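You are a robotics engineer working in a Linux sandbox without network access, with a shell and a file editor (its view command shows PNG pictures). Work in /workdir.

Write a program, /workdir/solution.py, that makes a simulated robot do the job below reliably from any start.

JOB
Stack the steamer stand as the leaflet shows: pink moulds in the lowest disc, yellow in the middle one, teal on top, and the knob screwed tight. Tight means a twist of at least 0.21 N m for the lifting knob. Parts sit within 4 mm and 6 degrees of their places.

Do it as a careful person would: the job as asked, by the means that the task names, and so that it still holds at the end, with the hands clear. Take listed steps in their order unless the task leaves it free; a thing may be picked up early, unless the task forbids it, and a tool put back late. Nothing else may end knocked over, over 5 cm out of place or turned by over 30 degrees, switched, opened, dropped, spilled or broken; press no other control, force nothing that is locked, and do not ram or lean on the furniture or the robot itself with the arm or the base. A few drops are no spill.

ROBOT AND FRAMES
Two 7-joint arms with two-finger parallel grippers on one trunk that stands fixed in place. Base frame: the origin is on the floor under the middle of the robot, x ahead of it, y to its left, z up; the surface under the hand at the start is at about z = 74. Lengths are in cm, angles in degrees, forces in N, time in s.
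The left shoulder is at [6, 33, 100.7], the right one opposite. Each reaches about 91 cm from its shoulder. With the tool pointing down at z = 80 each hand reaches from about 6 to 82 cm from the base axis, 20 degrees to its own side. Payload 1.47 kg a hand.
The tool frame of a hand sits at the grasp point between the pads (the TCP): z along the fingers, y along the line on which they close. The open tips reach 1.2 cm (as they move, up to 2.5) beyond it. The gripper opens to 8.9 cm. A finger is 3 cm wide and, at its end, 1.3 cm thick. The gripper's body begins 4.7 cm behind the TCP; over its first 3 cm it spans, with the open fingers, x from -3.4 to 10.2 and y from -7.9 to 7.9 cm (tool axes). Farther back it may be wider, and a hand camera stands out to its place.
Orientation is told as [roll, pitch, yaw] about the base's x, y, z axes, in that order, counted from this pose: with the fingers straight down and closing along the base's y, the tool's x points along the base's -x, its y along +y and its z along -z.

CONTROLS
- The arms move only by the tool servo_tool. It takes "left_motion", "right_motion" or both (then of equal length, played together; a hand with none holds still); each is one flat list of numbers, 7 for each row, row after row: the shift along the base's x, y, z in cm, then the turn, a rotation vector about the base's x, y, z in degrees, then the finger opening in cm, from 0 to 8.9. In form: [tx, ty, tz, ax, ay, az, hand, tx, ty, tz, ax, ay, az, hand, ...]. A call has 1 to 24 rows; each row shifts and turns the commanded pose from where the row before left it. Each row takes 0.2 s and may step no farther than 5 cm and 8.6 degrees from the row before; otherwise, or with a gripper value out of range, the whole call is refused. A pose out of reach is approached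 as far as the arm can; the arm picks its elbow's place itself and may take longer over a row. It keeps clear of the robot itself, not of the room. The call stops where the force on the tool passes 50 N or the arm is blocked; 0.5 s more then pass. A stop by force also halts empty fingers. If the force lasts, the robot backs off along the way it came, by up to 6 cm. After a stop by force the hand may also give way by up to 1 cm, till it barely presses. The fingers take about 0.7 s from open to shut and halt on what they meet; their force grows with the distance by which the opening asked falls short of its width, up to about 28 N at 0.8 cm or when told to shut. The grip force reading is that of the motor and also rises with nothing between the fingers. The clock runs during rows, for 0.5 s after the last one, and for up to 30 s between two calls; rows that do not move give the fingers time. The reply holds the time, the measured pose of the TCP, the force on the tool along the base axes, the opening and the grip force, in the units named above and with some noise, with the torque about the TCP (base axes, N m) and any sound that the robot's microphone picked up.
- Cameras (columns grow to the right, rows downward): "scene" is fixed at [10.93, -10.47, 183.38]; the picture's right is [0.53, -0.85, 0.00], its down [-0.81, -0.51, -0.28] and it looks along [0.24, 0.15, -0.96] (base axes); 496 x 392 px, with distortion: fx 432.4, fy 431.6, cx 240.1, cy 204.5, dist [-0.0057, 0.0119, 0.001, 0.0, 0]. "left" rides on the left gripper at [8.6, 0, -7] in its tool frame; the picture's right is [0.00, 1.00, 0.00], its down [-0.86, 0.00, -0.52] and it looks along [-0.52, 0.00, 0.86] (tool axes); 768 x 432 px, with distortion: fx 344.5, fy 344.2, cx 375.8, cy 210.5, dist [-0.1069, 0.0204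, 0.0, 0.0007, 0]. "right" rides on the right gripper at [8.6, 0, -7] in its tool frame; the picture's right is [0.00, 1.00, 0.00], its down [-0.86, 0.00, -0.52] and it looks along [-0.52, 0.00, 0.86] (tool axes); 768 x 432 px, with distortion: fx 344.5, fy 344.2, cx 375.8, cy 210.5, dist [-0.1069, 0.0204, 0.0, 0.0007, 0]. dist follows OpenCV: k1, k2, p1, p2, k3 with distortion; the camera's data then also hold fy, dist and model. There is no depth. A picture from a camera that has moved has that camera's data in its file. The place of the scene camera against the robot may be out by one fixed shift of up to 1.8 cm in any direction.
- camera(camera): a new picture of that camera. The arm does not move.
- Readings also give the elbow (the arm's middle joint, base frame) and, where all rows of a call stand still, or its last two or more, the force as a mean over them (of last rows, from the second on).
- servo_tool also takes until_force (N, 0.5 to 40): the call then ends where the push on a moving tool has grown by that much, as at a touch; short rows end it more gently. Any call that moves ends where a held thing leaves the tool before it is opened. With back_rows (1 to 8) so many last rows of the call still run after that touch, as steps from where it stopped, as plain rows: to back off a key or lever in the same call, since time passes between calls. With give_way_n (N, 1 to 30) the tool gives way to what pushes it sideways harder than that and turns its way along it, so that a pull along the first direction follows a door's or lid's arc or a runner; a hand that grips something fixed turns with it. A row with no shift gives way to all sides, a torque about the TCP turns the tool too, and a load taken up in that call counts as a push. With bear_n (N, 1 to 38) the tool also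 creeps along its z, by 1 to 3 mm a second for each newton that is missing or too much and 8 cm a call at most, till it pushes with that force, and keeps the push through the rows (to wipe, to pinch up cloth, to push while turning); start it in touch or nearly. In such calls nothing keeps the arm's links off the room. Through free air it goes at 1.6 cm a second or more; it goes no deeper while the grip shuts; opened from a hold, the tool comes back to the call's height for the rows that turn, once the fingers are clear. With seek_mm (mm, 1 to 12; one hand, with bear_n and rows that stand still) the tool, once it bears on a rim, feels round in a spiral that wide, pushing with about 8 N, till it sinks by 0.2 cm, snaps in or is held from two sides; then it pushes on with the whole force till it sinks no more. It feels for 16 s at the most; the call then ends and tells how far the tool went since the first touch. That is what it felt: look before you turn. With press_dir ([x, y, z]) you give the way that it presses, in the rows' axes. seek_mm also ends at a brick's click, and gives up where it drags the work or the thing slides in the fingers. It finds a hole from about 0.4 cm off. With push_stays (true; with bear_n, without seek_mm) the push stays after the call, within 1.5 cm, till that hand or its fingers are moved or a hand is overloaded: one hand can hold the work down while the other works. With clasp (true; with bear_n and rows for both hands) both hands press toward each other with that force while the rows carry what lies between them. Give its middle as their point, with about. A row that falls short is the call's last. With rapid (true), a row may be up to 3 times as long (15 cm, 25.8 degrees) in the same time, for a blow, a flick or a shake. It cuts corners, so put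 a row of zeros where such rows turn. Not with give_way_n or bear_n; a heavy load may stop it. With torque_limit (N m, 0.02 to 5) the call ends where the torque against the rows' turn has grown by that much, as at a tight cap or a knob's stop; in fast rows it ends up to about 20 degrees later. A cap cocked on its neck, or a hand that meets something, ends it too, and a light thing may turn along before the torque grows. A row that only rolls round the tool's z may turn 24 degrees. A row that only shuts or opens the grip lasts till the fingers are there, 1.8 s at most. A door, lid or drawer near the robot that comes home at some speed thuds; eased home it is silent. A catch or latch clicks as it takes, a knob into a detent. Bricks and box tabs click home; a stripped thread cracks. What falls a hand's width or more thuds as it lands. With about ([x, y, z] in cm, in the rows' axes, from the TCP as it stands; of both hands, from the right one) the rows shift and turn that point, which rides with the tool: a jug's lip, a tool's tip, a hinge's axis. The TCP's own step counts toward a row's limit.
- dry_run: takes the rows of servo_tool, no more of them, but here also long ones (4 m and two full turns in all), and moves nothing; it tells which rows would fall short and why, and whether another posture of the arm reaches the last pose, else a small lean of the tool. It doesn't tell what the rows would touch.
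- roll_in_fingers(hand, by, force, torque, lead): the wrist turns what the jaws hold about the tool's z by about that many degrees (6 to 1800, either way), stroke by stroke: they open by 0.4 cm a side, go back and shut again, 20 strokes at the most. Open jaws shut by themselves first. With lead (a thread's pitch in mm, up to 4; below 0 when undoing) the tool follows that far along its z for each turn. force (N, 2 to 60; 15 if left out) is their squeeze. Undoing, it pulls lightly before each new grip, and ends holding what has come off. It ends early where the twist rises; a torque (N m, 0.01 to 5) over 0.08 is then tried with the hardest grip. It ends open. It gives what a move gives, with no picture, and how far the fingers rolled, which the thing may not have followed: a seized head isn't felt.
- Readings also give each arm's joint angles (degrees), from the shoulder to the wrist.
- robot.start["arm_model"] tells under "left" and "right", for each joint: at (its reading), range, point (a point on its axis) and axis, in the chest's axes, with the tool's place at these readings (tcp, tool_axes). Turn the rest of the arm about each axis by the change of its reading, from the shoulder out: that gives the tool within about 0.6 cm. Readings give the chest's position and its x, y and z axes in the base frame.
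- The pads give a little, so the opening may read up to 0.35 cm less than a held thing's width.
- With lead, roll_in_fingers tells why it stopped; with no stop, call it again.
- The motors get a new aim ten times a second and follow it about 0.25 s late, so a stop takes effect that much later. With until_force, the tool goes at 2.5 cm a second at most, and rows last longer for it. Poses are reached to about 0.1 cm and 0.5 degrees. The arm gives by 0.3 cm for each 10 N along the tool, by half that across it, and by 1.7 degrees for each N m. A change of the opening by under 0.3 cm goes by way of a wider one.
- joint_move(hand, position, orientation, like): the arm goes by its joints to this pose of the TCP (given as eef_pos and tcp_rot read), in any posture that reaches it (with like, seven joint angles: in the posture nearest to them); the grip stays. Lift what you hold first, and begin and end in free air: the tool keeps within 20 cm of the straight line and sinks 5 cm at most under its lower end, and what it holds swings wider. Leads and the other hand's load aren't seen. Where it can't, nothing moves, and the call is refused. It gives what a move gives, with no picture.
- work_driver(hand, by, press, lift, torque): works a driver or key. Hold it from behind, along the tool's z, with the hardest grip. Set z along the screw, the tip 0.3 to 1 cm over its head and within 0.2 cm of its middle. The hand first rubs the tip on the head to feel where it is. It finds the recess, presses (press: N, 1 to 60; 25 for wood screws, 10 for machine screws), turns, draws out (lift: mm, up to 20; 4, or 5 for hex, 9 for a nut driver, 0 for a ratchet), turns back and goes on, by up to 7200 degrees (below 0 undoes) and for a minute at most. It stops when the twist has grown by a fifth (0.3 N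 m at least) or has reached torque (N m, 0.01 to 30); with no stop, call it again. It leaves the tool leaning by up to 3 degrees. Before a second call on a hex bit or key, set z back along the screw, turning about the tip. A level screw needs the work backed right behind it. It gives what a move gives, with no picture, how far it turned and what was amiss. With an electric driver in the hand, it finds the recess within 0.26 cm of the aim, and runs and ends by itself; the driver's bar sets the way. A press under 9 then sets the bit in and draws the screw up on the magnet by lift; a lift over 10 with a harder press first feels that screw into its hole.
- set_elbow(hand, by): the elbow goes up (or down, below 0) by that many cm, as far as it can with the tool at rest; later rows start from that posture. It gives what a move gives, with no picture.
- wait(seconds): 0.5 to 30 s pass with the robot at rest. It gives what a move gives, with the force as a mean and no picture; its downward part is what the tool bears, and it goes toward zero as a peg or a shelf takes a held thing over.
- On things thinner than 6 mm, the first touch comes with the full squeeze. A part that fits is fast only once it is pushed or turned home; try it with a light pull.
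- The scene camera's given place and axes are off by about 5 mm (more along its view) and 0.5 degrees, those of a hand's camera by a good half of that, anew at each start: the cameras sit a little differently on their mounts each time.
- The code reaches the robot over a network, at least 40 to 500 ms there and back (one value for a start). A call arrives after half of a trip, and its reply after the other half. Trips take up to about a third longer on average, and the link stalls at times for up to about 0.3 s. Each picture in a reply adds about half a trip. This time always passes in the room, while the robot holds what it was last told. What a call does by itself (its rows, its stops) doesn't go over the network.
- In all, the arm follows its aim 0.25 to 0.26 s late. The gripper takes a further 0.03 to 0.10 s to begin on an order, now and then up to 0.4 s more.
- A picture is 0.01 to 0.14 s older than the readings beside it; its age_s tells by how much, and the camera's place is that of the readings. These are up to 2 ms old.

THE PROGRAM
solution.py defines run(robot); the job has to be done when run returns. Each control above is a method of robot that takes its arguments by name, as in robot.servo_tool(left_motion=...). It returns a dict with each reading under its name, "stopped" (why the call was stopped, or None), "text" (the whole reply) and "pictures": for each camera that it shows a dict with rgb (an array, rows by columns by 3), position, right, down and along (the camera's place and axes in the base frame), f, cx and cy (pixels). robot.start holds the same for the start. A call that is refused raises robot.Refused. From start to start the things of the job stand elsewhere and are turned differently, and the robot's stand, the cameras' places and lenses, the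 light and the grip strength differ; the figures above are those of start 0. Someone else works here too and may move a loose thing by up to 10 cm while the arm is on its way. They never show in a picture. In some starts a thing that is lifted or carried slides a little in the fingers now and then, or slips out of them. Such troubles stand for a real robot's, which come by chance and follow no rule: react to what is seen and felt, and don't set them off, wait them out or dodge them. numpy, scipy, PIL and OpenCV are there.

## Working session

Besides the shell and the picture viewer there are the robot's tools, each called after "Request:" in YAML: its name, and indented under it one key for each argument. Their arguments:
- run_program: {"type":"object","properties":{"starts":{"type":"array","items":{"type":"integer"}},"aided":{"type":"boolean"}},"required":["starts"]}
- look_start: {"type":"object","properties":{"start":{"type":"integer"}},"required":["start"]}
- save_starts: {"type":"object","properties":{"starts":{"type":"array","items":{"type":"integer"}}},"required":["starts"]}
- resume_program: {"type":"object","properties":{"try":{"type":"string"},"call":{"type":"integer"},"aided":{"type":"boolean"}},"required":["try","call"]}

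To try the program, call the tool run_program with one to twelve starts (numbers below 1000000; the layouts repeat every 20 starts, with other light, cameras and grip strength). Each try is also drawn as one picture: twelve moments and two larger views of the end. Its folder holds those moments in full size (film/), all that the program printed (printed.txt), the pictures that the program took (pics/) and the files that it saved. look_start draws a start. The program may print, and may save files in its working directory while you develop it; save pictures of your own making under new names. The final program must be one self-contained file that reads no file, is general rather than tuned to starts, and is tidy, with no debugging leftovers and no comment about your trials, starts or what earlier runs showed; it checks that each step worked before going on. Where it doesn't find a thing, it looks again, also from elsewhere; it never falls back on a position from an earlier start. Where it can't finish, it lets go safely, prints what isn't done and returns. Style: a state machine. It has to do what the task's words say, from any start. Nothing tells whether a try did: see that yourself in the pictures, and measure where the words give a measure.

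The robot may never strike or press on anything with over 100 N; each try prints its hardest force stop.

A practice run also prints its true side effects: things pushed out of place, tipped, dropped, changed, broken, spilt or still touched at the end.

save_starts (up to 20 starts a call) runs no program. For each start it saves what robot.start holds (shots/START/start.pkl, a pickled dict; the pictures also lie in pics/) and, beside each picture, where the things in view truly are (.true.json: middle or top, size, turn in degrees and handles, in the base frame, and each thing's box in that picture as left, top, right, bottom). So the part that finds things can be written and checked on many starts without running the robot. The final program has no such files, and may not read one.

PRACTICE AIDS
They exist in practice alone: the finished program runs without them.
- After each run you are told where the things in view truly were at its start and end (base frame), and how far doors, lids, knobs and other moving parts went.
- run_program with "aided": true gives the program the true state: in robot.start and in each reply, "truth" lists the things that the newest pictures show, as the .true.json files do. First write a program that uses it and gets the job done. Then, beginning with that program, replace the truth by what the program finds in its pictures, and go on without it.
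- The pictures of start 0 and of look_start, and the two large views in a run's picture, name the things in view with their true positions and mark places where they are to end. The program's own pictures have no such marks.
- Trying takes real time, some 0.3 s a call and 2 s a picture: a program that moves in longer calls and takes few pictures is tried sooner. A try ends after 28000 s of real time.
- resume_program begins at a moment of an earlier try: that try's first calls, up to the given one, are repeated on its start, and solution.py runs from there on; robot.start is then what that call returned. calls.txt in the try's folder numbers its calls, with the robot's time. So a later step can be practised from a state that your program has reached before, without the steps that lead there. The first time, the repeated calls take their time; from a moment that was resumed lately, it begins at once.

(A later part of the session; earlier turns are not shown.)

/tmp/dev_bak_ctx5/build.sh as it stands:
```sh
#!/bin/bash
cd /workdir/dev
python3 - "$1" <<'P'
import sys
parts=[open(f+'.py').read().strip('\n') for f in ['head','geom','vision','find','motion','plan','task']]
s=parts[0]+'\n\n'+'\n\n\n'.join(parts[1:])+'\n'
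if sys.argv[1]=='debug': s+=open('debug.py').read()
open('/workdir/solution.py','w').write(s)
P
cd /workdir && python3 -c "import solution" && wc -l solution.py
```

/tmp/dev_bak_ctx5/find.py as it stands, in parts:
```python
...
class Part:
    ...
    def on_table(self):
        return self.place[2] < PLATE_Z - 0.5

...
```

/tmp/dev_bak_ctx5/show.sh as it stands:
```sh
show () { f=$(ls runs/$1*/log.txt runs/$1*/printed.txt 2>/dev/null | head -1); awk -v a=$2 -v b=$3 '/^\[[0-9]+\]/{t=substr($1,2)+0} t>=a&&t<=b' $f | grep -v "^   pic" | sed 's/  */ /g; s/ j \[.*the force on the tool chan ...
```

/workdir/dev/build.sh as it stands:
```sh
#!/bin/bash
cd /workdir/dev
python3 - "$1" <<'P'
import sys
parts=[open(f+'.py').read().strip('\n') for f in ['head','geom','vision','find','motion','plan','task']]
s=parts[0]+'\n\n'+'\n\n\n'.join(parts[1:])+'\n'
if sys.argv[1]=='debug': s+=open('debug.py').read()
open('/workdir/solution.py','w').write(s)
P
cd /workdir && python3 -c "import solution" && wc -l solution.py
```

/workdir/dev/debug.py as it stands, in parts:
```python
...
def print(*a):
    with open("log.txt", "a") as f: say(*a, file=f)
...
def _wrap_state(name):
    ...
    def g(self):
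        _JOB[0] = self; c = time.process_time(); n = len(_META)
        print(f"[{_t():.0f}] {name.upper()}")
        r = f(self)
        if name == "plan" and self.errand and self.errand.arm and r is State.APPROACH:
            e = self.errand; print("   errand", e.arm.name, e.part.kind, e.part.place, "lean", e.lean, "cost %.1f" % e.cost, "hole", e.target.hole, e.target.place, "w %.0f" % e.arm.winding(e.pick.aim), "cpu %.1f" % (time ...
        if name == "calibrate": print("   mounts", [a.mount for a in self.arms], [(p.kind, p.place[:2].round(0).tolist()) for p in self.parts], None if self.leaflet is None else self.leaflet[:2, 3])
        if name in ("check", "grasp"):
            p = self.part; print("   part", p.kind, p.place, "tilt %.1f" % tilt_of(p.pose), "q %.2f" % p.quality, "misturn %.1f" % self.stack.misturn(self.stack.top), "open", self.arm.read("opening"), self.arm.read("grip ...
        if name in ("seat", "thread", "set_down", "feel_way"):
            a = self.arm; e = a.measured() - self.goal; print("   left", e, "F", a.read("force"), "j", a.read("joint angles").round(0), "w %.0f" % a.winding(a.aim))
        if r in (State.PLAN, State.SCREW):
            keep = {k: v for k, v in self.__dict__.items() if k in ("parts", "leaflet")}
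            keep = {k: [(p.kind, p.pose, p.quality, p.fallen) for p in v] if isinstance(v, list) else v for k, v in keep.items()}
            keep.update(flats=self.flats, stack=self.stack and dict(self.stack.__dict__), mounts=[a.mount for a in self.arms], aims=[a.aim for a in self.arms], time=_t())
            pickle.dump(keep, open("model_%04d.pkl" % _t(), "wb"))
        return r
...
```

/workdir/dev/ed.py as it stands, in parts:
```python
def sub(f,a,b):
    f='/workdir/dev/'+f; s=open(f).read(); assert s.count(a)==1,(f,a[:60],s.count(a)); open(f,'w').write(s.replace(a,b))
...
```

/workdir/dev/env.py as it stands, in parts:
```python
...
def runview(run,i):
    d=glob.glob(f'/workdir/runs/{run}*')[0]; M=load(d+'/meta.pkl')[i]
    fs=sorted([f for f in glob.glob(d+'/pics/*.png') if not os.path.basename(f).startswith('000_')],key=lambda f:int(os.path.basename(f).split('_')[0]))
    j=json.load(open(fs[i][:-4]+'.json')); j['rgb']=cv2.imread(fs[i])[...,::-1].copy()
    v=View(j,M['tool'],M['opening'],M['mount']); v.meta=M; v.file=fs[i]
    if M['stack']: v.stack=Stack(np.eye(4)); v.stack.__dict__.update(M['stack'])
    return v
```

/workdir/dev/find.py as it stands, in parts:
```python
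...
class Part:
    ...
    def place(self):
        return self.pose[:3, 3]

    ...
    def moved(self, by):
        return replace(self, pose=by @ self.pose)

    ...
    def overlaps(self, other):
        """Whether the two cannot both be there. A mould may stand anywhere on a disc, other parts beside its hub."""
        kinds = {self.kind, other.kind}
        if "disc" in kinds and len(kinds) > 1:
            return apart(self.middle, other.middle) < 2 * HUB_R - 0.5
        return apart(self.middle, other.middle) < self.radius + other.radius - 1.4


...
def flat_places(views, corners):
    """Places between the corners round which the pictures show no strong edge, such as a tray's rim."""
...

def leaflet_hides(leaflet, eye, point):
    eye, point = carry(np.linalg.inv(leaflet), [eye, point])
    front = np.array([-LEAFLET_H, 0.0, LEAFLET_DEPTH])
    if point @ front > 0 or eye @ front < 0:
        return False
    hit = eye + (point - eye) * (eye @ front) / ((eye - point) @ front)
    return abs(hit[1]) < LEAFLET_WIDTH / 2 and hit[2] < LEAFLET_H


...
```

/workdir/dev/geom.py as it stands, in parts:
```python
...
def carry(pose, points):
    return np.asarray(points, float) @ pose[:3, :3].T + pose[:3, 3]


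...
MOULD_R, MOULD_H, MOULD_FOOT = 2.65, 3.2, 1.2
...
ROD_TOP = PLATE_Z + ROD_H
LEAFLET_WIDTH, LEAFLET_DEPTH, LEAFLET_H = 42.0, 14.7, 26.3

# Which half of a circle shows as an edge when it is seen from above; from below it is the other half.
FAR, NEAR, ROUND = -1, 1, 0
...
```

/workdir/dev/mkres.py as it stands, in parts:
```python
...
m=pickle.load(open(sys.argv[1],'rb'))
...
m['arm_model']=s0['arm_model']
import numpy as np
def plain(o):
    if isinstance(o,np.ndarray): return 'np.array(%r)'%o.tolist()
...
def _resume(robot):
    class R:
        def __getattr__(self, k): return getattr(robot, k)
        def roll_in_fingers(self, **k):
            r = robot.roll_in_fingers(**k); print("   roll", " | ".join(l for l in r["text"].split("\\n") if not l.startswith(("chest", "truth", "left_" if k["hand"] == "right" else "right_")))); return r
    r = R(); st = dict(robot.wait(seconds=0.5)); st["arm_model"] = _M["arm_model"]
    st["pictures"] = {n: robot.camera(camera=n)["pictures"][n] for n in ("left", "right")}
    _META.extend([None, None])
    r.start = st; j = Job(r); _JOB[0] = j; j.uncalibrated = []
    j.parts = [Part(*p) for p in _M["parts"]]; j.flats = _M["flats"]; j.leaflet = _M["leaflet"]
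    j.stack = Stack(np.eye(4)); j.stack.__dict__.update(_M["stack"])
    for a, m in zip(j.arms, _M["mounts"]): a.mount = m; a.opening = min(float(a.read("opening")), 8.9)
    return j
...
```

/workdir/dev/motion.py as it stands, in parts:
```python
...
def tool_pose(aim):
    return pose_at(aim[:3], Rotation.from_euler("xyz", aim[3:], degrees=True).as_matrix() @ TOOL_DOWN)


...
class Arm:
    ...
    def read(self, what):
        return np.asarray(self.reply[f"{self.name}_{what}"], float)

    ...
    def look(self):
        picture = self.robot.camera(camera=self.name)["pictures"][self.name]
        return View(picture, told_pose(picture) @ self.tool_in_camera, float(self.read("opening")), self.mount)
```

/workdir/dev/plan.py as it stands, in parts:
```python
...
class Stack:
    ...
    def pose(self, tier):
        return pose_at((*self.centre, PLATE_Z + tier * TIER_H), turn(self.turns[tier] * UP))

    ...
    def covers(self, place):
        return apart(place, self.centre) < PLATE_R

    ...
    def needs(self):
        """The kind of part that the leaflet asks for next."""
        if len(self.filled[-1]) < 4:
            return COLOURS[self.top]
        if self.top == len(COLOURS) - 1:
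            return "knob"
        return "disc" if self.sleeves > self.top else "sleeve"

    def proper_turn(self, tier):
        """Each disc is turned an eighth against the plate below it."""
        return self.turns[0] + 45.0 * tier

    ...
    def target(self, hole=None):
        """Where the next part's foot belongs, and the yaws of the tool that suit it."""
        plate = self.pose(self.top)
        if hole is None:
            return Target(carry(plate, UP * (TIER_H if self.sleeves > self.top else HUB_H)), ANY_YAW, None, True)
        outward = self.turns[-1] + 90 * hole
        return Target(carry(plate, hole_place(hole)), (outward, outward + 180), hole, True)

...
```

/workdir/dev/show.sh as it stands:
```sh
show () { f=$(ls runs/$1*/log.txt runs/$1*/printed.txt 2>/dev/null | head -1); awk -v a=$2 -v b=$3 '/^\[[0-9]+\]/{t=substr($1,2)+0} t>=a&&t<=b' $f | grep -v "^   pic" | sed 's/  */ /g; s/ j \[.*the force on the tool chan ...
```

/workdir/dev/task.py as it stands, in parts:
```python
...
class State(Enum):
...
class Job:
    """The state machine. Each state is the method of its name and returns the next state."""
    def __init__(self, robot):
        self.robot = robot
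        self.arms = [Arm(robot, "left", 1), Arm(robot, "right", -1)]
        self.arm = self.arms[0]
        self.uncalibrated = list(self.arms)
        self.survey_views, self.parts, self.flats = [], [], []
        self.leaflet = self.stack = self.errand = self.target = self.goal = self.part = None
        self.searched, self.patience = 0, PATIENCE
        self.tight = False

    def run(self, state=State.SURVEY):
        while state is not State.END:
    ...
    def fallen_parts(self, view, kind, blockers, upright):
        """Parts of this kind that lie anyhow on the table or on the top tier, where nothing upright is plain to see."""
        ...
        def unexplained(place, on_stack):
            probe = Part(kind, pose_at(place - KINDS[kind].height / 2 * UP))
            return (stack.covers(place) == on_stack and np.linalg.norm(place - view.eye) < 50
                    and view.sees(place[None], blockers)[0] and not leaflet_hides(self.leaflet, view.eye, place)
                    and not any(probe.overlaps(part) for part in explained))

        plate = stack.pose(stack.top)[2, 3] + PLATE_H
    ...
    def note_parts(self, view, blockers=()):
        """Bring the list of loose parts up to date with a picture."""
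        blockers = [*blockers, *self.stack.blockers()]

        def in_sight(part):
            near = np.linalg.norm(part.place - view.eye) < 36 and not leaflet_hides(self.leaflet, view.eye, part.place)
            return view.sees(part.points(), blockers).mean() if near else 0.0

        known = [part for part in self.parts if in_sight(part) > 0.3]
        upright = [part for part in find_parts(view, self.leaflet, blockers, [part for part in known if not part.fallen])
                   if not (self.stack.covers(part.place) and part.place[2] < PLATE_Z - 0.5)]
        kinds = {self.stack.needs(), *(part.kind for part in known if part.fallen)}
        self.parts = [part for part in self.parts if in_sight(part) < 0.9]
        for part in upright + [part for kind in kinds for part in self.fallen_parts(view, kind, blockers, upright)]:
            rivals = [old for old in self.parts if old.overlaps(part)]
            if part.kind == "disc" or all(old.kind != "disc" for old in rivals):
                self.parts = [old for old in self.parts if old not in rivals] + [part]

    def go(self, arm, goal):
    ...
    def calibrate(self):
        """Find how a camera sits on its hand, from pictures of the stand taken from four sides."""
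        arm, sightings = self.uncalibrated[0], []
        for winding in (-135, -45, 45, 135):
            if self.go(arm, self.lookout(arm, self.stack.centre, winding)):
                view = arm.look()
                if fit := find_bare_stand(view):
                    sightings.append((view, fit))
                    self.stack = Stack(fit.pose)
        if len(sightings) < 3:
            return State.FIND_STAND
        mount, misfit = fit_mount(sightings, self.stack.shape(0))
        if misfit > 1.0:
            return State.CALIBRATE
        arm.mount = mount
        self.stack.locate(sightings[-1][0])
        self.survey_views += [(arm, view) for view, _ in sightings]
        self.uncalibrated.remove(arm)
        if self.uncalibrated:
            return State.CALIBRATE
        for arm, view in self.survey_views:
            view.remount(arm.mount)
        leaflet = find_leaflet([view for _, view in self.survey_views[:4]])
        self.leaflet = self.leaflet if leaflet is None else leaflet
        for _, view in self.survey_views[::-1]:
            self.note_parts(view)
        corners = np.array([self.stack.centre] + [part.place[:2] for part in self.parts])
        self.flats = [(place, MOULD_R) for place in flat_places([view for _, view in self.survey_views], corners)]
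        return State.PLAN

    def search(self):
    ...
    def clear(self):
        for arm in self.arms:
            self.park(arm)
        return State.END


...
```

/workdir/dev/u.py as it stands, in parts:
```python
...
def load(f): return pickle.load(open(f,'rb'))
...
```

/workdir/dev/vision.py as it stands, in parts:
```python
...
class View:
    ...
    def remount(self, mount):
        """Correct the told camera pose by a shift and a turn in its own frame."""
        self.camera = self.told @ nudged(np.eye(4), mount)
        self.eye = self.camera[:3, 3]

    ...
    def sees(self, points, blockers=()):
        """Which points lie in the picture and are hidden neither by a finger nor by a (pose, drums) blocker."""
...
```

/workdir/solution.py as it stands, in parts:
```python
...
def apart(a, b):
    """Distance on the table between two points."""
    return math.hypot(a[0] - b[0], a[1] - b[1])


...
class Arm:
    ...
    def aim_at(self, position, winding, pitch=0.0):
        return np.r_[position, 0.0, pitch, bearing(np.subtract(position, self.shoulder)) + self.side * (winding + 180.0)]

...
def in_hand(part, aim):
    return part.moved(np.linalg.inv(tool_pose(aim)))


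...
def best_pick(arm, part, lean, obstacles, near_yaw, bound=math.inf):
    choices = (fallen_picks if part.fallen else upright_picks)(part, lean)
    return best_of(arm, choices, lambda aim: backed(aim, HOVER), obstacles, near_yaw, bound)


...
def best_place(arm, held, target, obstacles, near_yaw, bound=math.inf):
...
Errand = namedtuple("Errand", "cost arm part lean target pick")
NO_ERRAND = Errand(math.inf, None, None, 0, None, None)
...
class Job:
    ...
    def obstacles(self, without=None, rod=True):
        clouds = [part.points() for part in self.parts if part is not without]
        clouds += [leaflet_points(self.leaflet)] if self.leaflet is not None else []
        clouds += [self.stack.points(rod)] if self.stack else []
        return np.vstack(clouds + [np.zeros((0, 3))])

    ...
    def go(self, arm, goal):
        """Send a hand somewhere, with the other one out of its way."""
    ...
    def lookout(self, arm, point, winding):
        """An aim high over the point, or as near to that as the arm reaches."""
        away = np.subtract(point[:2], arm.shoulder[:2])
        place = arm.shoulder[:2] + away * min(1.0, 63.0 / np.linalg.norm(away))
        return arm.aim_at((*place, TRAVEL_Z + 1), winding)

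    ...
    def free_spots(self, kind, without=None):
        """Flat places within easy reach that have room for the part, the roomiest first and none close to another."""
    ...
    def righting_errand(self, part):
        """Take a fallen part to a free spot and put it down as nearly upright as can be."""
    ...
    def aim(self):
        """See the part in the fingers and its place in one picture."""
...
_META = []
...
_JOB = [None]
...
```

View /workdir/dev/v.png

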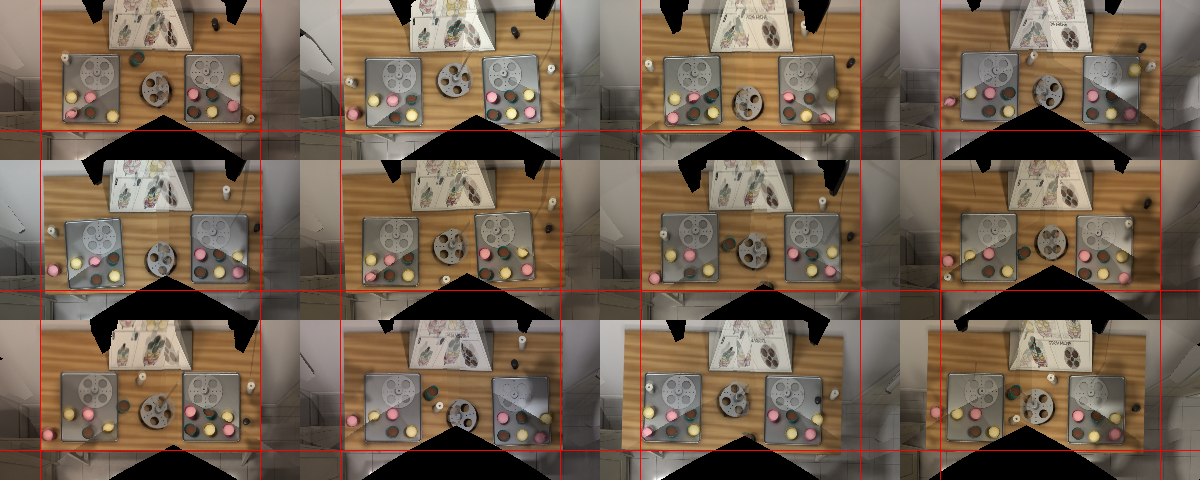

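```bash
cd /workdir/dev; cat ed.py; python3 - <<'EOF'
from ed import *
sub('geom.py','LEAFLET_WIDTH, LEAFLET_DEPTH, LEAFLET_H = 42.0, 14.7, 26.3\n','LEAFLET_WIDTH, LEAFLET_DEPTH, LEAFLET_H = 42.0, 14.7, 26.3\nTABLE_BEFORE_LEAFLET, TABLE_BESIDE_LEAFLET = 40.0, 60.0\n')
sub('find.py','''def leaflet_hides(''','''def on_table(leaflet, place):
    x, y, _ = carry(np.linalg.inv(leaflet), place)
    return x > -TABLE_BEFORE_LEAFLET and abs(y) < TABLE_BESIDE_LEAFLET


def leaflet_hides(''')
sub('task.py','''            return (stack.covers(place) == on_stack and np.linalg.norm(place - view.eye) < 50
                    and view.sees(place[None], blockers)[0] and not leaflet_hides(self.leaflet, view.eye, place)
                    and not any(probe.overlaps(part) for part in explained))
''','''            return (stack.covers(place) == on_stack and on_table(self.leaflet, place)
                    and np.linalg.norm(place - view.eye) < 50 and view.sees(place[None], blockers)[0]
                    and not leaflet_hides(self.leaflet, view.eye, place)
                    and not any(probe.overlaps(part) for part in explained))
''')
sub('task.py','''        kinds = {self.stack.needs(), *(part.kind for part in known if part.fallen)}
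        self.parts = [part for part in self.parts if in_sight(part) < 0.9]
        for part in upright + [part for kind in kinds for part in self.fallen_parts(view, kind, blockers, upright)]:
            rivals = [old for old in self.parts if old.overlaps(part)]
            if part.kind == "disc" or all(old.kind != "disc" for old in rivals):
                self.parts = [old for old in self.parts if old not in rivals] + [part]
''','''        kinds = {part.kind for part in known if part.fallen}
        self.parts = [part for part in self.parts if in_sight(part) < 0.9]
        self.merge(upright)
        for kind in kinds | ({self.stack.needs()} if self.misses_one() else set()):
            self.merge(self.fallen_parts(view, kind, blockers, upright))

    def merge(self, found):
        for part in found:
            rivals = [old for old in self.parts if old.overlaps(part)]
            if part.kind == "disc" or all(old.kind != "disc" for old in rivals):
                self.parts = [old for old in self.parts if old not in rivals] + [part]

    def misses_one(self):
        """Whether a part of the kind that comes next is unaccounted for, other than by a doubtful sighting."""
        parts = [part for part in self.parts + [self.arm.held] if part and part.kind == self.stack.needs()]
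        return self.begun and sum(part.quality > 0.6 for part in parts) < self.stack.lacks()
''')
sub('task.py','        self.tight = False\n\n    def run(','        self.begun = self.tight = False\n\n    def run(')
sub('task.py','''        self.flats = [(place, MOULD_R) for place in flat_places([view for _, view in self.survey_views], corners)]
''','''        self.flats = [(place, MOULD_R) for place in flat_places([view for _, view in self.survey_views], corners)]
        self.begun = True
''')
sub('plan.py','''    def proper_turn(''','''    def lacks(self):
        """How many more parts of that kind the stand takes."""
        return {"knob": 1, "disc": 2 - self.top, "sleeve": 2 - self.top}.get(self.needs(), 4 - len(self.filled[-1]))

    def proper_turn(''')
EOF
cat >> mkres.py <<'EOF'
EOF
python3 - <<'EOF'
import re
s=open('/workdir/dev/mkres.py').read()
s=s.replace("import numpy as np\n","""import numpy as np,os
if 'flats' not in m:
    sys.path.insert(0,'/workdir/dev'); import env as E
    run=os.environ.get('SURVEY',sys.argv[1].split('/')[1]); d='/workdir/runs/'+run
    m0=pickle.load(open(sorted(E.glob.glob(d+'/model_*.pkl'))[0],'rb')); M=E.load(d+'/meta.pkl')
    V=[E.runview(run,i) for i,x in enumerate(M) if x['time']<=m0['time']]
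    for v in V: v.remount(m0['mounts'][v.meta['hand']=='right'])
    m['flats']=[(p.round(1),2.65) for p in E.flat_places(V,np.array([m0['stack']['centre']]+[p[1][:2,3] for p in m0['parts']]))]
    print('flats',len(m['flats']))
    pickle.dump(m,open(sys.argv[1],'wb'))
""").replace("j.uncalibrated = []","j.uncalibrated = []; j.begun = True")
open('/workdir/dev/mkres.py','w').write(s)
EOF
cd /workdir; source dev/show.sh; show 016_start45 137 175 170; sed -n 1,200p runs/016_start45/calls.txt | awk '{print $1,$2,$3,$4}' | sed -n 50,75p
```

```text
def sub(f,a,b):
    f='/workdir/dev/'+f; s=open(f).read(); assert s.count(a)==1,(f,a[:60],s.count(a)); open(f,'w').write(s.replace(a,b))
def between(f,a,b,new):
    f='/workdir/dev/'+f; s=open(f).read(); i=s.index(a); j=s.index(b,i); open(f,'w').write(s[:i]+new+s[j:])
[137] CHECK
Placed: pink.
 stack True [57.81 5.46] [44.31] q 0.66 sh 1.00 dz -0.14 tilt 0.4
 part pink [54.28 9.12 74.95] tilt 1.1 q 0.83 misturn 0.0 open 6.79 0.1
[137] TURN_DISC
[137] PLAN
 errand right pink [ 48.37 -33.27 74.28] lean -10 cost 4.7 hole 3 [61.38 1.81 75.1 ] w 44 cpu 0.9
[137] APPROACH
[148] GRASP
 glide True [43, -84, 496] [31, -51, 329] [17, -29, 163] [-2, -6, 5]
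 part pink [ 48.24 -33.02 74.32] tilt 0.0 q 0.86 misturn 0.0 open 5.08 16.0
[162] CARRY
 ! right [ 48.82 -32.43 94.29 -0.1 -9.8 -224.8 ] -> [ 61.56 1.56 93.9 0.1 -10.1 -225.69] F [-0.5 0.8 -0.1] o 4.54 j [ 33. -1. -36. 121. 7. 67. 40.] stopped in row 9 (righ
 travel failed right [ 48.82 -32.43 94.29 -0.1 -9.8 -224.8 ] [ 61.56 1.56 93.9 0.1 -10.1 -225.69]
[165] CARRY
[165] LOST
The pink part has slipped out; looking for it.
[166] PLAN
 errand left pink [56.55 36.36 74.3 ] lean -10 cost 3.5 hole 0 [61.46 9.03 75.1 ] w 41 cpu 0.6
[166] APPROACH
[175] GRASP
 glide True [49, 65, 489] [39, 32, 326] [29, 27, 164] [0, -3, 6]
 part pink [56.43 36.51 74.37] tilt 0.0 q 0.86 misturn 0.0 open 5.07 16.3
50 132.1 s servo_tool
51 133.3 s servo_tool
52 135.2 s servo_tool
53 137.1 s servo_tool
54 137.2 s camera
55 143.1 s servo_tool
56 147.8 s servo_tool
57 147.9 s camera
58 151.9 s servo_tool
59 153.6 s servo_tool
60 155.3 s servo_tool
61 157.0 s servo_tool
62 158.6 s servo_tool
63 160.4 s servo_tool
64 162.3 s servo_tool
65 164.7 s servo_tool
66 166.0 s servo_tool
67 166.2 s camera
68 175.2 s servo_tool
69 175.3 s camera
70 180.1 s servo_tool
71 181.8 s servo_tool
72 183.5 s servo_tool
73 185.1 s servo_tool
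74 186.8 s servo_tool
75 188.4 s servo_tool
```

```bash
cd /workdir; cat > dev/x4.py <<'EOF'
class _Stop(Exception): pass
def run(robot):
    j = _resume(robot); j.arm = j.arms[ARM]; kind = j.stack.needs()
    j.note_parts(j.arm.look())
    plan = Job.plan
    def p(self):
        if self.stack.needs() != kind: raise _Stop
        return plan(self)
    Job.plan = p
    try: j.run(State.PLAN)
    except _Stop: j.clear()
ARM = 1
EOF
python3 - <<'EOF'
import sys; sys.path.insert(0,'/workdir/dev')
from ed import *
sub('debug.py','''        if name == "calibrate":''','''        if name in ("plan", "lost", "search", "approach") and any(p.fallen for p in self.parts): print("   fallen", *[f"{p.kind} {p.middle} axis {p.pose[:3, 2]} q{p.quality:.2f}" for p in self.parts if p.fallen])
        if name in ("carry", "aim") and self.arm.held and not self.target.on_stack: print("   goal", self.goal, "tilt %.0f" % self.arm.held.moved(tool_pose(self.goal)).tilt)
        if name == "calibrate":''')
EOF
python3 dev/mkres.py runs/016_start45/model_0166.pkl dev/x4.py
```

```text
1888 solution.py
flats 197
```

Request:
resume_program:
  try: "016_start45"
  call: 66

```text
start 45: the program ran to its end; ended at 314 s after 77 calls; force stops 0; side effects: none; picture: runs/022_start45/film.png
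truly, at the start (base frame, cm): steamer stand middle [57.8, 5.4, 81.0], turned -91.0 degrees; pink cake mould middle [46.3, 52.7, 75.6], turned 35.0 degrees; pink cake mould middle [56.5, 36.5, 76.0], turned -90.0 degrees; pink cake mould middle [48.3, -33.1, 76.0], turned -90.0 degrees; pink cake mould middle [56.5, -15.9, 76.0], turned -90.0 degrees; spacer sleeve middle [66.2, 48.0, 75.9], turned 56.0 degrees; steamer disc middle [69.0, 33.7, 75.2], turned -90.0 degrees; yellow cake mould middle [48.3, 27.9, 76.0], turned -90.0 degrees; yellow cake mould middle [56.5, 45.1, 76.0], turned -90.0 degrees; yellow cake mould middle [48.3, -24.5, 76.0], turned -90.0 degrees; yellow cake mould middle [57.5, -34.1, 76.0], turned 5.0 degrees; spacer sleeve middle [81.9, -30.1, 75.5], turned -64.0 degrees; steamer disc middle [69.0, -21.7, 75.2], turned -90.0 degrees; teal cake mould middle [48.3, 36.5, 76.0], turned -90.0 degrees; teal cake mould middle [61.7, 18.4, 75.6], turned 8.0 degrees; teal cake mould middle [41.3, -1.9, 75.6], turned 160.0 degrees
truly, at the end (base frame, cm): steamer stand middle [57.8, 5.4, 81.0], turned -91.0 degrees; pink cake mould middle [54.2, 2.0, 76.7], turned -31.0 degrees; pink cake mould middle [61.5, 9.0, 76.7], turned -92.0 degrees; pink cake mould middle [61.4, 1.7, 76.7], turned -119.0 degrees; pink cake mould middle [54.2, 9.2, 76.7], turned -76.0 degrees; spacer sleeve middle [66.2, 48.0, 75.9], turned 56.0 degrees; steamer disc middle [69.0, 33.7, 75.2], turned -90.0 degrees; yellow cake mould middle [48.3, 27.9, 76.0], turned -90.0 degrees; yellow cake mould middle [56.5, 45.1, 76.0], turned -90.0 degrees; yellow cake mould middle [48.3, -24.5, 76.0], turned -90.0 degrees; yellow cake mould middle [57.5, -34.1, 76.0], turned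 5.0 degrees; spacer sleeve middle [81.9, -30.1, 75.5], turned -64.0 degrees; steamer disc middle [69.0, -21.7, 75.2], turned -90.0 degrees; teal cake mould middle [48.3, 36.5, 76.0], turned -90.0 degrees; teal cake mould middle [61.7, 18.4, 75.6], turned 8.0 degrees; teal cake mould middle [41.3, -1.9, 75.6], turned 160.0 degrees
```

```bash
cd /workdir; source dev/show.sh; show 022_start45 0 400 190 | grep -v "^\[.*\] \(AIM\|SEAT\|RELEASE\|CHECK\|TURN_DISC\)" | grep -v "^ stack\|^ glide" | tail -48
```

```text
[166] PLAN
 errand right pink [ 49.49 -34.56 74.37] lean -10 cost 4.8 hole 3 [61.38 1.81 75.1 ] w 28 cpu 1.0
[166] APPROACH
[172] GRASP
 part pink [ 49.43 -34.55 74.37] tilt 0.0 q 0.83 misturn 0.0 open 5.13 16.5
[186] CARRY
 held q 0.80 [ 0.37 -0.01 4.07] d [-0.05 -0.05 0.01] swing 0.0
 held q 0.78 [ 0.36 -0.01 4.08] d [-0.01 0. 0.01] swing 0.0
 left [-0.01 -0.01 0.14 0.33 0.1 -0.12] F [-0.1 -0.9 -0.3] j [ 42. 52. -21. 70. 28. 66. 61.] w 78
Placed: pink.
 part pink [61.33 1.77 74.96] tilt 1.0 q 0.83 misturn 0.0 open 6.79 0.1
[208] PLAN
 errand left pink [56.55 36.36 74.3 ] lean -10 cost 3.5 hole 0 [61.47 8.98 75.1 ] w 41 cpu 0.6
[208] APPROACH
[219] GRASP
 part pink [56.45 36.54 74.37] tilt 0.0 q 0.85 misturn 0.0 open 5.1 15.9
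[233] CARRY
 unwind left [ 158. -51. -112. 77. -37. 82. 87.] -> [ 23. 8. 1. 100. 9. 75. 65.] [ 50.82 9.42 100.36 0.2 -9.9 224. ] 5 s
 held q 0.72 [0.36 0.03 4.01] d [-0.07 0.07 -0.06] swing -0.0
 held q 0.79 [0.37 0.03 4.01] d [ 0.01 0. -0.01] swing -0.0
 left [ 0.02 -0.05 0.06 0.05 -0.09 -0.34] F [-0.4 0. -0.8] j [17. 41. 4. 87. 7. 56. 59.] w 66
Placed: pink.
 part pink [61.5 8.92 75.03] tilt 2.1 q 0.76 misturn 0.0 open 6.77 0.1
[262] PLAN
 errand left pink [46.42 52.53 74.18] lean -10 cost 3.6 hole 2 [54.08 2.01 75.1 ] w -100 cpu 0.1
[262] APPROACH
[270] GRASP
 part pink [46.28 52.85 74.01] tilt 0.0 q 0.86 misturn 0.0 open 5.16 16.7
[283] CARRY
 held q 0.66 [0.66 0.07 4.03] d [ 0.09 0.1 -0.07] swing 0.0
 held q 0.71 [0.64 0.05 3.65] d [-0.02 -0.02 -0.38] swing -0.0
 left [ 0.06 -0.02 0.12 -0.13 -0.2 -0.11] F [ 0.1 -0.5 -0.2] j [ 20. 33. 17. 105. -28. 45. -82.] w -104
Placed: pink.
 part pink [54.3 2.2 74.98] tilt 3.7 q 0.85 misturn 0.0 open 6.75 0.1
[308] CLEAR
```

View /workdir/runs/022_start45/film.png

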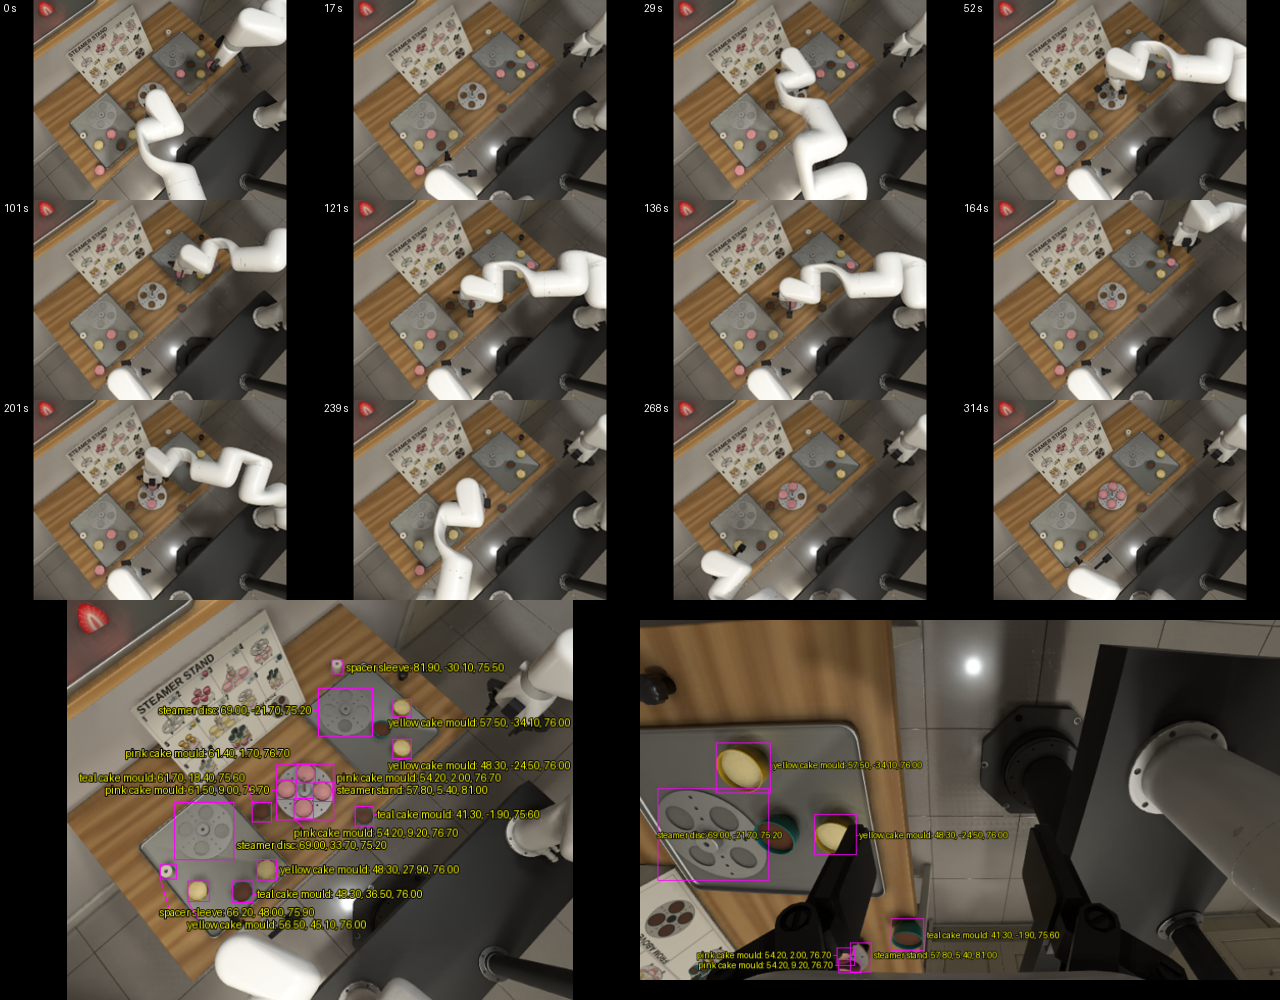

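```bash
cd /workdir; cat > dev/x5.py <<'EOF'

def _steps(j, state, until=State.PLAN):
    for _ in range(25):
        state = getattr(j, state.name.lower())()
        if state in (until, State.GIVE_UP): return state
def _truth(robot, arm, near):
    r = robot.camera(camera=arm.name); _META.append(None)
    print("   TRUTH", [(t["name"], t.get("middle"), t.get("size")) for t in r.get("truth", []) if apart(t.get("middle", (0, 0)), near) < 7])
def run(robot):
    global tilt_cost
    j = Job(robot); _JOB[0] = j; _steps(j, State.SURVEY); true_cost = tilt_cost
    rng = np.random.default_rng(int(j.stack.centre[0] * 10))
    for kind in KINDS_TO_LAY:
        j.stack.needs = lambda: kind
        total = sum(p.kind == kind for p in j.parts); j.stack.lacks = lambda: total
        tilt_cost = lambda held, pitch: 0.1 * abs(held.moved(tool_pose([0, 0, 0, 0, pitch, 0])).tilt - 85)
        best = NO_ERRAND
        for part in [p for p in j.parts if p.kind == kind and not p.fallen]:
            for arm, lean in itertools.product(j.arms, (-20, -10, 0, 10)):
                pick = best_pick(arm, part, lean, j.obstacles(part), arm.aim_at(part.place, 0)[5])
                if pick.cost < best.cost:
                    for spot in j.free_spots(kind, part)[:6]:
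                        place = best_place(arm, in_hand(part, pick.aim), spot, j.obstacles(part), pick.aim[5], best.cost - pick.cost)
                        best = min(best, Errand(pick.cost + place.cost, arm, part, lean, spot, pick), key=cost_of)
        print("LAY", kind, "cost %.1f" % best.cost, best.lean)
        if best is NO_ERRAND: continue
        j.errand = best; state = _steps(j, State.APPROACH); tilt_cost = true_cost
        if j.arm.held: break
        spot = j.target.place if j.target else best.target.place
        j.parts = [p for p in j.parts if not (p.kind == kind and apart(p.middle, spot) < 4)]
        for round_ in range(4):
            for w in (-120, 0, 120)[:3 if round_ == 0 else 1]:
                if j.go(j.arm, j.lookout(j.arm, spot, w)): j.note_parts(j.arm.look())
                print("SEEN", *[f"{p.middle} axis {p.pose[:3, 2]} q{p.quality:.2f} fallen={p.fallen}" for p in j.parts if p.kind == kind and (p.fallen or apart(p.middle, spot) < 7)])
            _truth(robot, j.arm, spot)
            lying = [p for p in j.parts if p.kind == kind and p.fallen]
            if not lying: break
            c = time.process_time(); j.errand = e = j.righting_errand(lying[0])
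            if e is NO_ERRAND: print("NO RIGHTING ERRAND"); break
            print("RIGHT", kind, e.arm.name, "lean", e.lean, "cost %.1f" % e.cost, e.pick, e.target.place, "cpu %.0f" % (time.process_time() - c))
            j.target = None; _steps(j, State.APPROACH); spot = j.target.place if j.target else lying[0].middle
            if j.arm.held: break
        if j.arm.held: break
    j.run(State.GIVE_UP)
KINDS_TO_LAY = ("sleeve", "knob", "yellow", "pink")
EOF
dev/build.sh debug; cat dev/x5.py >> solution.py; python3 -c "import solution"
```

```text
1888 solution.py
```

Request:
run_program:
  starts: [42,43,49,52]
  aided: true

```text
start 42: the program crashed; ended at 103 s after 34 calls; force stops 0; side effects: none; picture: runs/023_start42/film.png
truly, at the start (base frame, cm): steamer stand middle [49.9, 2.4, 81.0], turned 33.0 degrees; pink cake mould middle [46.5, 54.7, 75.6], turned 45.0 degrees; pink cake mould middle [49.9, 35.3, 76.0], turned -87.0 degrees; pink cake mould middle [42.5, -35.3, 76.0], turned -91.0 degrees; pink cake mould middle [50.8, -18.2, 76.0], turned -91.0 degrees; spacer sleeve middle [64.9, 55.2, 75.5], turned 66.0 degrees; steamer disc middle [62.6, 33.2, 75.2], turned -87.0 degrees; yellow cake mould middle [42.2, 26.3, 76.0], turned -87.0 degrees; yellow cake mould middle [49.5, 43.9, 76.0], turned -87.0 degrees; yellow cake mould middle [42.6, -26.7, 76.0], turned -91.0 degrees; yellow cake mould middle [50.7, -35.4, 76.0], turned -91.0 degrees; spacer sleeve middle [81.6, -30.9, 75.5], turned -170.0 degrees; steamer disc middle [63.3, -24.2, 75.2], turned -91.0 degrees; teal cake mould middle [40.4, 34.7, 76.0], turned 122.0 degrees; teal cake mould middle [50.4, 26.7, 76.0], turned -87.0 degrees; teal cake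 mould middle [42.6, -18.1, 76.0], turned -91.0 degrees
truly, at the end (base frame, cm): steamer stand middle [49.9, 2.4, 81.0], turned 33.0 degrees; pink cake mould middle [46.5, 54.7, 75.6], turned 45.0 degrees; pink cake mould middle [49.9, 35.3, 76.0], turned -87.0 degrees; pink cake mould middle [42.5, -35.3, 76.0], turned -91.0 degrees; pink cake mould middle [50.8, -18.2, 76.0], turned -91.0 degrees; spacer sleeve middle [64.9, 55.2, 75.5], turned 66.0 degrees; steamer disc middle [62.6, 33.2, 75.2], turned -87.0 degrees; yellow cake mould middle [42.2, 26.3, 76.0], turned -87.0 degrees; yellow cake mould middle [49.5, 43.9, 76.0], turned -87.0 degrees; yellow cake mould middle [42.6, -26.7, 76.0], turned -91.0 degrees; yellow cake mould middle [50.7, -35.4, 76.0], turned -91.0 degrees; spacer sleeve middle [81.6, -30.9, 75.5], turned -170.0 degrees; steamer disc middle [63.3, -24.2, 75.2], turned -91.0 degrees; teal cake mould middle [40.4, 34.7, 76.0], turned 122.0 degrees; teal cake mould middle [50.4, 26.7, 76.0], turned -87.0 degrees; teal cake mould middle [42.6, -18.1, 76.0], turned -91.0 degrees
Traceback (most recent call last):
  File "solution.py", line 1915, in run
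    j.errand = best; state = _steps(j, State.APPROACH); tilt_cost = true_cost
                             ~~~~~~^^^^^^^^^^^^^^^^^^^
  File "solution.py", line 1892, in _steps
    state = getattr(j, state.name.lower())()
  File "solution.py", line 1807, in g
    r = f(self)
  File "solution.py", line 1492, in approach
    self.note_parts(arm.look())
                    ~~~~~~~~^^
  File "solution.py", line 1830, in _look2
    stack=j.stack and pickle.loads(pickle.dumps(j.stack.__dict__)), leaflet=j.leaflet))
                                   ~~~~~~~~~~~~^^^^^^^^^^^^^^^^^^
AttributeError: Can't get local object 'run.<locals>.<lambda>'

start 43: the program crashed; ended at 108 s after 32 calls; force stops 0; side effects: none; picture: runs/023_start43/film.png
truly, at the start (base frame, cm): steamer stand middle [55.0, 8.5, 81.0], turned 0.0 degrees; pink cake mould middle [42.1, 46.5, 76.0], turned -92.0 degrees; pink cake mould middle [50.0, 37.6, 76.0], turned -92.0 degrees; pink cake mould middle [42.3, -29.9, 76.0], turned -92.0 degrees; pink cake mould middle [50.1, -11.0, 76.0], turned -88.0 degrees; spacer sleeve middle [39.3, 11.8, 75.5], turned 166.0 degrees; steamer disc middle [62.3, 34.4, 75.2], turned -92.0 degrees; yellow cake mould middle [41.4, 29.4, 76.0], turned -92.0 degrees; yellow cake mould middle [50.3, 46.2, 76.0], turned -92.0 degrees; yellow cake mould middle [41.0, -20.1, 76.0], turned 174.0 degrees; yellow cake mould middle [50.7, -28.2, 76.0], turned -88.0 degrees; spacer sleeve middle [74.3, -42.7, 75.5], turned 136.0 degrees; steamer disc middle [62.8, -16.3, 75.2], turned -88.0 degrees; teal cake mould middle [41.8, 37.9, 76.0], turned -92.0 degrees; teal cake mould middle [49.6, 29.1, 76.0], turned -92.0 degrees; teal cake mould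 middle [40.8, -11.0, 76.0], turned 26.0 degrees
truly, at the end (base frame, cm): steamer stand middle [55.0, 8.5, 81.0], turned 0.0 degrees; pink cake mould middle [42.1, 46.5, 76.0], turned -92.0 degrees; pink cake mould middle [50.0, 37.6, 76.0], turned -92.0 degrees; pink cake mould middle [50.1, -11.0, 76.0], turned -88.0 degrees; spacer sleeve middle [39.3, 11.8, 75.5], turned 166.0 degrees; steamer disc middle [62.3, 34.4, 75.2], turned -92.0 degrees; yellow cake mould middle [41.4, 29.4, 76.0], turned -92.0 degrees; yellow cake mould middle [50.3, 46.2, 76.0], turned -92.0 degrees; yellow cake mould middle [41.0, -20.1, 76.0], turned 174.0 degrees; yellow cake mould middle [50.7, -28.2, 76.0], turned -88.0 degrees; spacer sleeve middle [74.3, -42.7, 75.5], turned 136.0 degrees; steamer disc middle [62.8, -16.3, 75.2], turned -88.0 degrees; teal cake mould middle [41.8, 37.9, 76.0], turned -92.0 degrees; teal cake mould middle [49.6, 29.1, 76.0], turned -92.0 degrees; teal cake mould middle [40.8, -11.0, 76.0], turned 26.0 degrees; teal cake mould middle [50.4, -19.6, 76.0], turned -88.0 degrees
Traceback (most recent call last):
  File "solution.py", line 1915, in run
    j.errand = best; state = _steps(j, State.APPROACH); tilt_cost = true_cost
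                             ~~~~~~^^^^^^^^^^^^^^^^^^^
  File "solution.py", line 1892, in _steps
    state = getattr(j, state.name.lower())()
  File "solution.py", line 1807, in g
    r = f(self)
  File "solution.py", line 1492, in approach
    self.note_parts(arm.look())
                    ~~~~~~~~^^
  File "solution.py", line 1830, in _look2
    stack=j.stack and pickle.loads(pickle.dumps(j.stack.__dict__)), leaflet=j.leaflet))
                                   ~~~~~~~~~~~~^^^^^^^^^^^^^^^^^^
AttributeError: Can't get local object 'run.<locals>.<lambda>'

start 49: the program crashed; ended at 99 s after 33 calls; force stops 0; side effects: none; picture: runs/023_start49/film.png
truly, at the start (base frame, cm): steamer stand middle [57.8, 8.9, 81.0], turned -63.0 degrees; pink cake mould middle [47.3, 60.0, 75.6], turned -30.0 degrees; pink cake mould middle [56.5, 41.5, 76.0], turned -90.0 degrees; pink cake mould middle [48.3, -28.1, 76.0], turned -90.0 degrees; pink cake mould middle [56.5, -10.9, 76.0], turned -90.0 degrees; spacer sleeve middle [73.9, 16.8, 75.5], turned 147.0 degrees; steamer disc middle [69.0, 38.7, 75.2], turned -90.0 degrees; yellow cake mould middle [50.1, 32.3, 76.0], turned 5.0 degrees; yellow cake mould middle [56.5, 50.1, 76.0], turned -90.0 degrees; yellow cake mould middle [48.3, -19.5, 76.0], turned -90.0 degrees; yellow cake mould middle [55.5, -27.5, 76.0], turned 80.0 degrees; spacer sleeve middle [69.9, -38.4, 75.5], turned -32.0 degrees; steamer disc middle [69.0, -16.7, 75.2], turned -90.0 degrees; teal cake mould middle [48.3, 41.5, 76.0], turned -90.0 degrees; teal cake mould middle [60.5, 25.4, 75.6], turned -104.0 degrees; teal cake mould middle [48.3, -10.9, 76.0], turned -90.0 degrees
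truly, at the end (base frame, cm): steamer stand middle [57.8, 8.9, 81.0], turned -63.0 degrees; pink cake mould middle [47.3, 60.0, 75.6], turned -30.0 degrees; pink cake mould middle [56.5, 41.5, 76.0], turned -90.0 degrees; pink cake mould middle [56.5, -10.9, 76.0], turned -90.0 degrees; spacer sleeve middle [73.9, 16.8, 75.5], turned 147.0 degrees; steamer disc middle [69.0, 38.7, 75.2], turned -90.0 degrees; yellow cake mould middle [50.1, 32.3, 76.0], turned 5.0 degrees; yellow cake mould middle [56.5, 50.1, 76.0], turned -90.0 degrees; yellow cake mould middle [55.5, -27.5, 76.0], turned 80.0 degrees; spacer sleeve middle [74.8, -40.8, 75.5], turned -33.0 degrees; steamer disc middle [69.0, -16.7, 75.2], turned -90.0 degrees; teal cake mould middle [48.3, 41.5, 76.0], turned -90.0 degrees; teal cake mould middle [60.5, 25.4, 75.6], turned -104.0 degrees; teal cake mould middle [48.3, -10.9, 76.0], turned -90.0 degrees; teal cake mould middle [56.5, -19.5, 76.0], turned -90.0 degrees; lifting knob middle [53.8, -36.2, 75.6], turned -47.0 degrees
Traceback (most recent call last):
  File "solution.py", line 1915, in run
    j.errand = best; state = _steps(j, State.APPROACH); tilt_cost = true_cost
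                             ~~~~~~^^^^^^^^^^^^^^^^^^^
  File "solution.py", line 1892, in _steps
    state = getattr(j, state.name.lower())()
  File "solution.py", line 1807, in g
    r = f(self)
  File "solution.py", line 1492, in approach
    self.note_parts(arm.look())
                    ~~~~~~~~^^
  File "solution.py", line 1830, in _look2
    stack=j.stack and pickle.loads(pickle.dumps(j.stack.__dict__)), leaflet=j.leaflet))
                                   ~~~~~~~~~~~~^^^^^^^^^^^^^^^^^^
AttributeError: Can't get local object 'run.<locals>.<lambda>'

start 52: the program crashed; ended at 115 s after 38 calls; force stops 0; side effects: none; picture: runs/023_start52/film.png
truly, at the start (base frame, cm): steamer stand middle [51.0, -5.7, 81.0], turned -87.0 degrees; pink cake mould middle [48.0, 44.9, 75.6], turned 82.0 degrees; pink cake mould middle [46.5, 26.5, 76.0], turned -90.0 degrees; pink cake mould middle [38.3, -43.1, 76.0], turned -90.0 degrees; pink cake mould middle [46.5, -25.9, 76.0], turned -90.0 degrees; spacer sleeve middle [44.8, 7.7, 75.5], turned -162.0 degrees; steamer disc middle [59.0, 23.7, 75.2], turned -90.0 degrees; yellow cake mould middle [38.3, 17.9, 76.0], turned -90.0 degrees; yellow cake mould middle [46.5, 35.1, 76.0], turned -90.0 degrees; yellow cake mould middle [37.0, -33.4, 76.0], turned 103.0 degrees; yellow cake mould middle [46.5, -43.1, 76.0], turned -90.0 degrees; spacer sleeve middle [65.1, -13.3, 75.5], turned -119.0 degrees; steamer disc middle [59.0, -31.7, 75.2], turned -90.0 degrees; teal cake mould middle [38.3, 26.5, 76.0], turned -90.0 degrees; teal cake mould middle [57.4, 8.5, 75.6], turned 54.0 degrees; teal cake mould middle [38.3, -25.9, 76.0], turned -90.0 degrees
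truly, at the end (base frame, cm): steamer stand middle [51.0, -5.7, 81.0], turned -87.0 degrees; pink cake mould middle [48.0, 44.9, 75.6], turned 82.0 degrees; pink cake mould middle [46.5, 26.5, 76.0], turned -90.0 degrees; pink cake mould middle [38.3, -43.1, 76.0], turned -90.0 degrees; pink cake mould middle [46.5, -25.9, 76.0], turned -90.0 degrees; spacer sleeve middle [44.8, 7.7, 75.5], turned -162.0 degrees; steamer disc middle [59.0, 23.7, 75.2], turned -90.0 degrees; yellow cake mould middle [38.3, 17.9, 76.0], turned -90.0 degrees; yellow cake mould middle [46.5, 35.1, 76.0], turned -90.0 degrees; yellow cake mould middle [37.0, -33.4, 76.0], turned 103.0 degrees; yellow cake mould middle [46.5, -43.1, 76.0], turned -90.0 degrees; spacer sleeve middle [65.1, -13.3, 75.5], turned -119.0 degrees; steamer disc middle [59.0, -31.7, 75.2], turned -90.0 degrees; teal cake mould middle [38.3, 26.5, 76.0], turned -90.0 degrees; teal cake mould middle [57.4, 8.5, 75.6], turned 54.0 degrees; teal cake mould middle [38.3, -25.9, 76.0], turned -90.0 degrees
Traceback (most recent call last):
  File "solution.py", line 1915, in run
    j.errand = best; state = _steps(j, State.APPROACH); tilt_cost = true_cost
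                             ~~~~~~^^^^^^^^^^^^^^^^^^^
  File "solution.py", line 1892, in _steps
    state = getattr(j, state.name.lower())()
  File "solution.py", line 1807, in g
    r = f(self)
  File "solution.py", line 1492, in approach
    self.note_parts(arm.look())
                    ~~~~~~~~^^
  File "solution.py", line 1830, in _look2
    stack=j.stack and pickle.loads(pickle.dumps(j.stack.__dict__)), leaflet=j.leaflet))
                                   ~~~~~~~~~~~~^^^^^^^^^^^^^^^^^^
AttributeError: Can't get local object 'run.<locals>.<lambda>'
```

```bash
cd /workdir; python3 - <<'EOF'
import sys; sys.path.insert(0,'/workdir/dev')
from ed import *
sub('x5.py','j.stack.needs = lambda: kind','Stack.needs = lambda s: kind')
sub('x5.py','j.stack.lacks = lambda: total','Stack.lacks = lambda s: total')
sub('x5.py','j = Job(robot); _JOB[0] = j; _steps(j, State.SURVEY); true_cost = tilt_cost','''if "_resume" in globals(): j = _resume(robot)
    else: j = Job(robot); _JOB[0] = j; _steps(j, State.SURVEY)
    true_cost = tilt_cost''')
EOF
python3 dev/mkres.py runs/016_start43/model_0067.pkl dev/x5.py; python3 -c "import solution"; grep -c . runs/023_start42/log.txt; grep LAY runs/023*/log.txt
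```

```text
1888 solution.py
flats 109
26
runs/023_start42/log.txt:LAY sleeve cost 1.7 -20
runs/023_start43/log.txt:LAY sleeve cost 1.6 -20
runs/023_start49/log.txt:LAY sleeve cost 1.8 -20
runs/023_start52/log.txt:LAY sleeve cost 1.7 -20
```

Request:
resume_program:
  try: "016_start43"
  call: 29
  aided: true

```text
start 43: the program ran to its end; ended at 813 s after 226 calls; force stops 0; side effects: none; picture: runs/024_start43/film.png
truly, at the start (base frame, cm): steamer stand middle [55.0, 8.5, 81.0], turned 0.0 degrees; pink cake mould middle [42.1, 46.5, 76.0], turned -92.0 degrees; pink cake mould middle [50.0, 37.6, 76.0], turned -92.0 degrees; pink cake mould middle [42.3, -29.9, 76.0], turned -92.0 degrees; pink cake mould middle [50.1, -11.0, 76.0], turned -88.0 degrees; spacer sleeve middle [39.3, 11.8, 75.5], turned 166.0 degrees; steamer disc middle [62.3, 34.4, 75.2], turned -92.0 degrees; yellow cake mould middle [41.4, 29.4, 76.0], turned -92.0 degrees; yellow cake mould middle [50.3, 46.2, 76.0], turned -92.0 degrees; yellow cake mould middle [41.0, -20.1, 76.0], turned 174.0 degrees; yellow cake mould middle [50.7, -28.2, 76.0], turned -88.0 degrees; spacer sleeve middle [74.3, -42.7, 75.5], turned 136.0 degrees; steamer disc middle [62.8, -16.3, 75.2], turned -88.0 degrees; teal cake mould middle [41.8, 37.9, 76.0], turned -92.0 degrees; teal cake mould middle [49.6, 29.1, 76.0], turned -92.0 degrees; teal cake mould middle [40.8, -11.0, 76.0], turned 26.0 degrees
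truly, at the end (base frame, cm): steamer stand middle [55.0, 8.5, 81.0], turned 0.0 degrees; pink cake mould middle [42.1, 46.5, 76.0], turned -92.0 degrees; pink cake mould middle [50.0, 37.6, 76.0], turned -92.0 degrees; pink cake mould middle [42.0, -29.8, 76.0], turned -75.0 degrees; pink cake mould middle [50.1, -11.0, 76.0], turned -88.0 degrees; spacer sleeve middle [63.7, 19.2, 75.7], turned -165.0 degrees; steamer disc middle [62.3, 34.4, 75.2], turned -92.0 degrees; yellow cake mould middle [41.4, 29.4, 76.0], turned -92.0 degrees; yellow cake mould middle [50.3, 46.2, 76.0], turned -92.0 degrees; yellow cake mould middle [41.0, -20.1, 76.0], turned 174.0 degrees; yellow cake mould middle [37.8, 17.3, 75.6], turned 149.0 degrees; spacer sleeve middle [74.3, -42.7, 75.5], turned 136.0 degrees; steamer disc middle [62.8, -16.3, 75.2], turned -88.0 degrees; teal cake mould middle [41.8, 37.9, 76.0], turned -92.0 degrees; teal cake mould middle [49.6, 29.1, 76.0], turned -92.0 degrees; teal cake mould middle [40.8, -11.0, 76.0], turned 26.0 degrees
```

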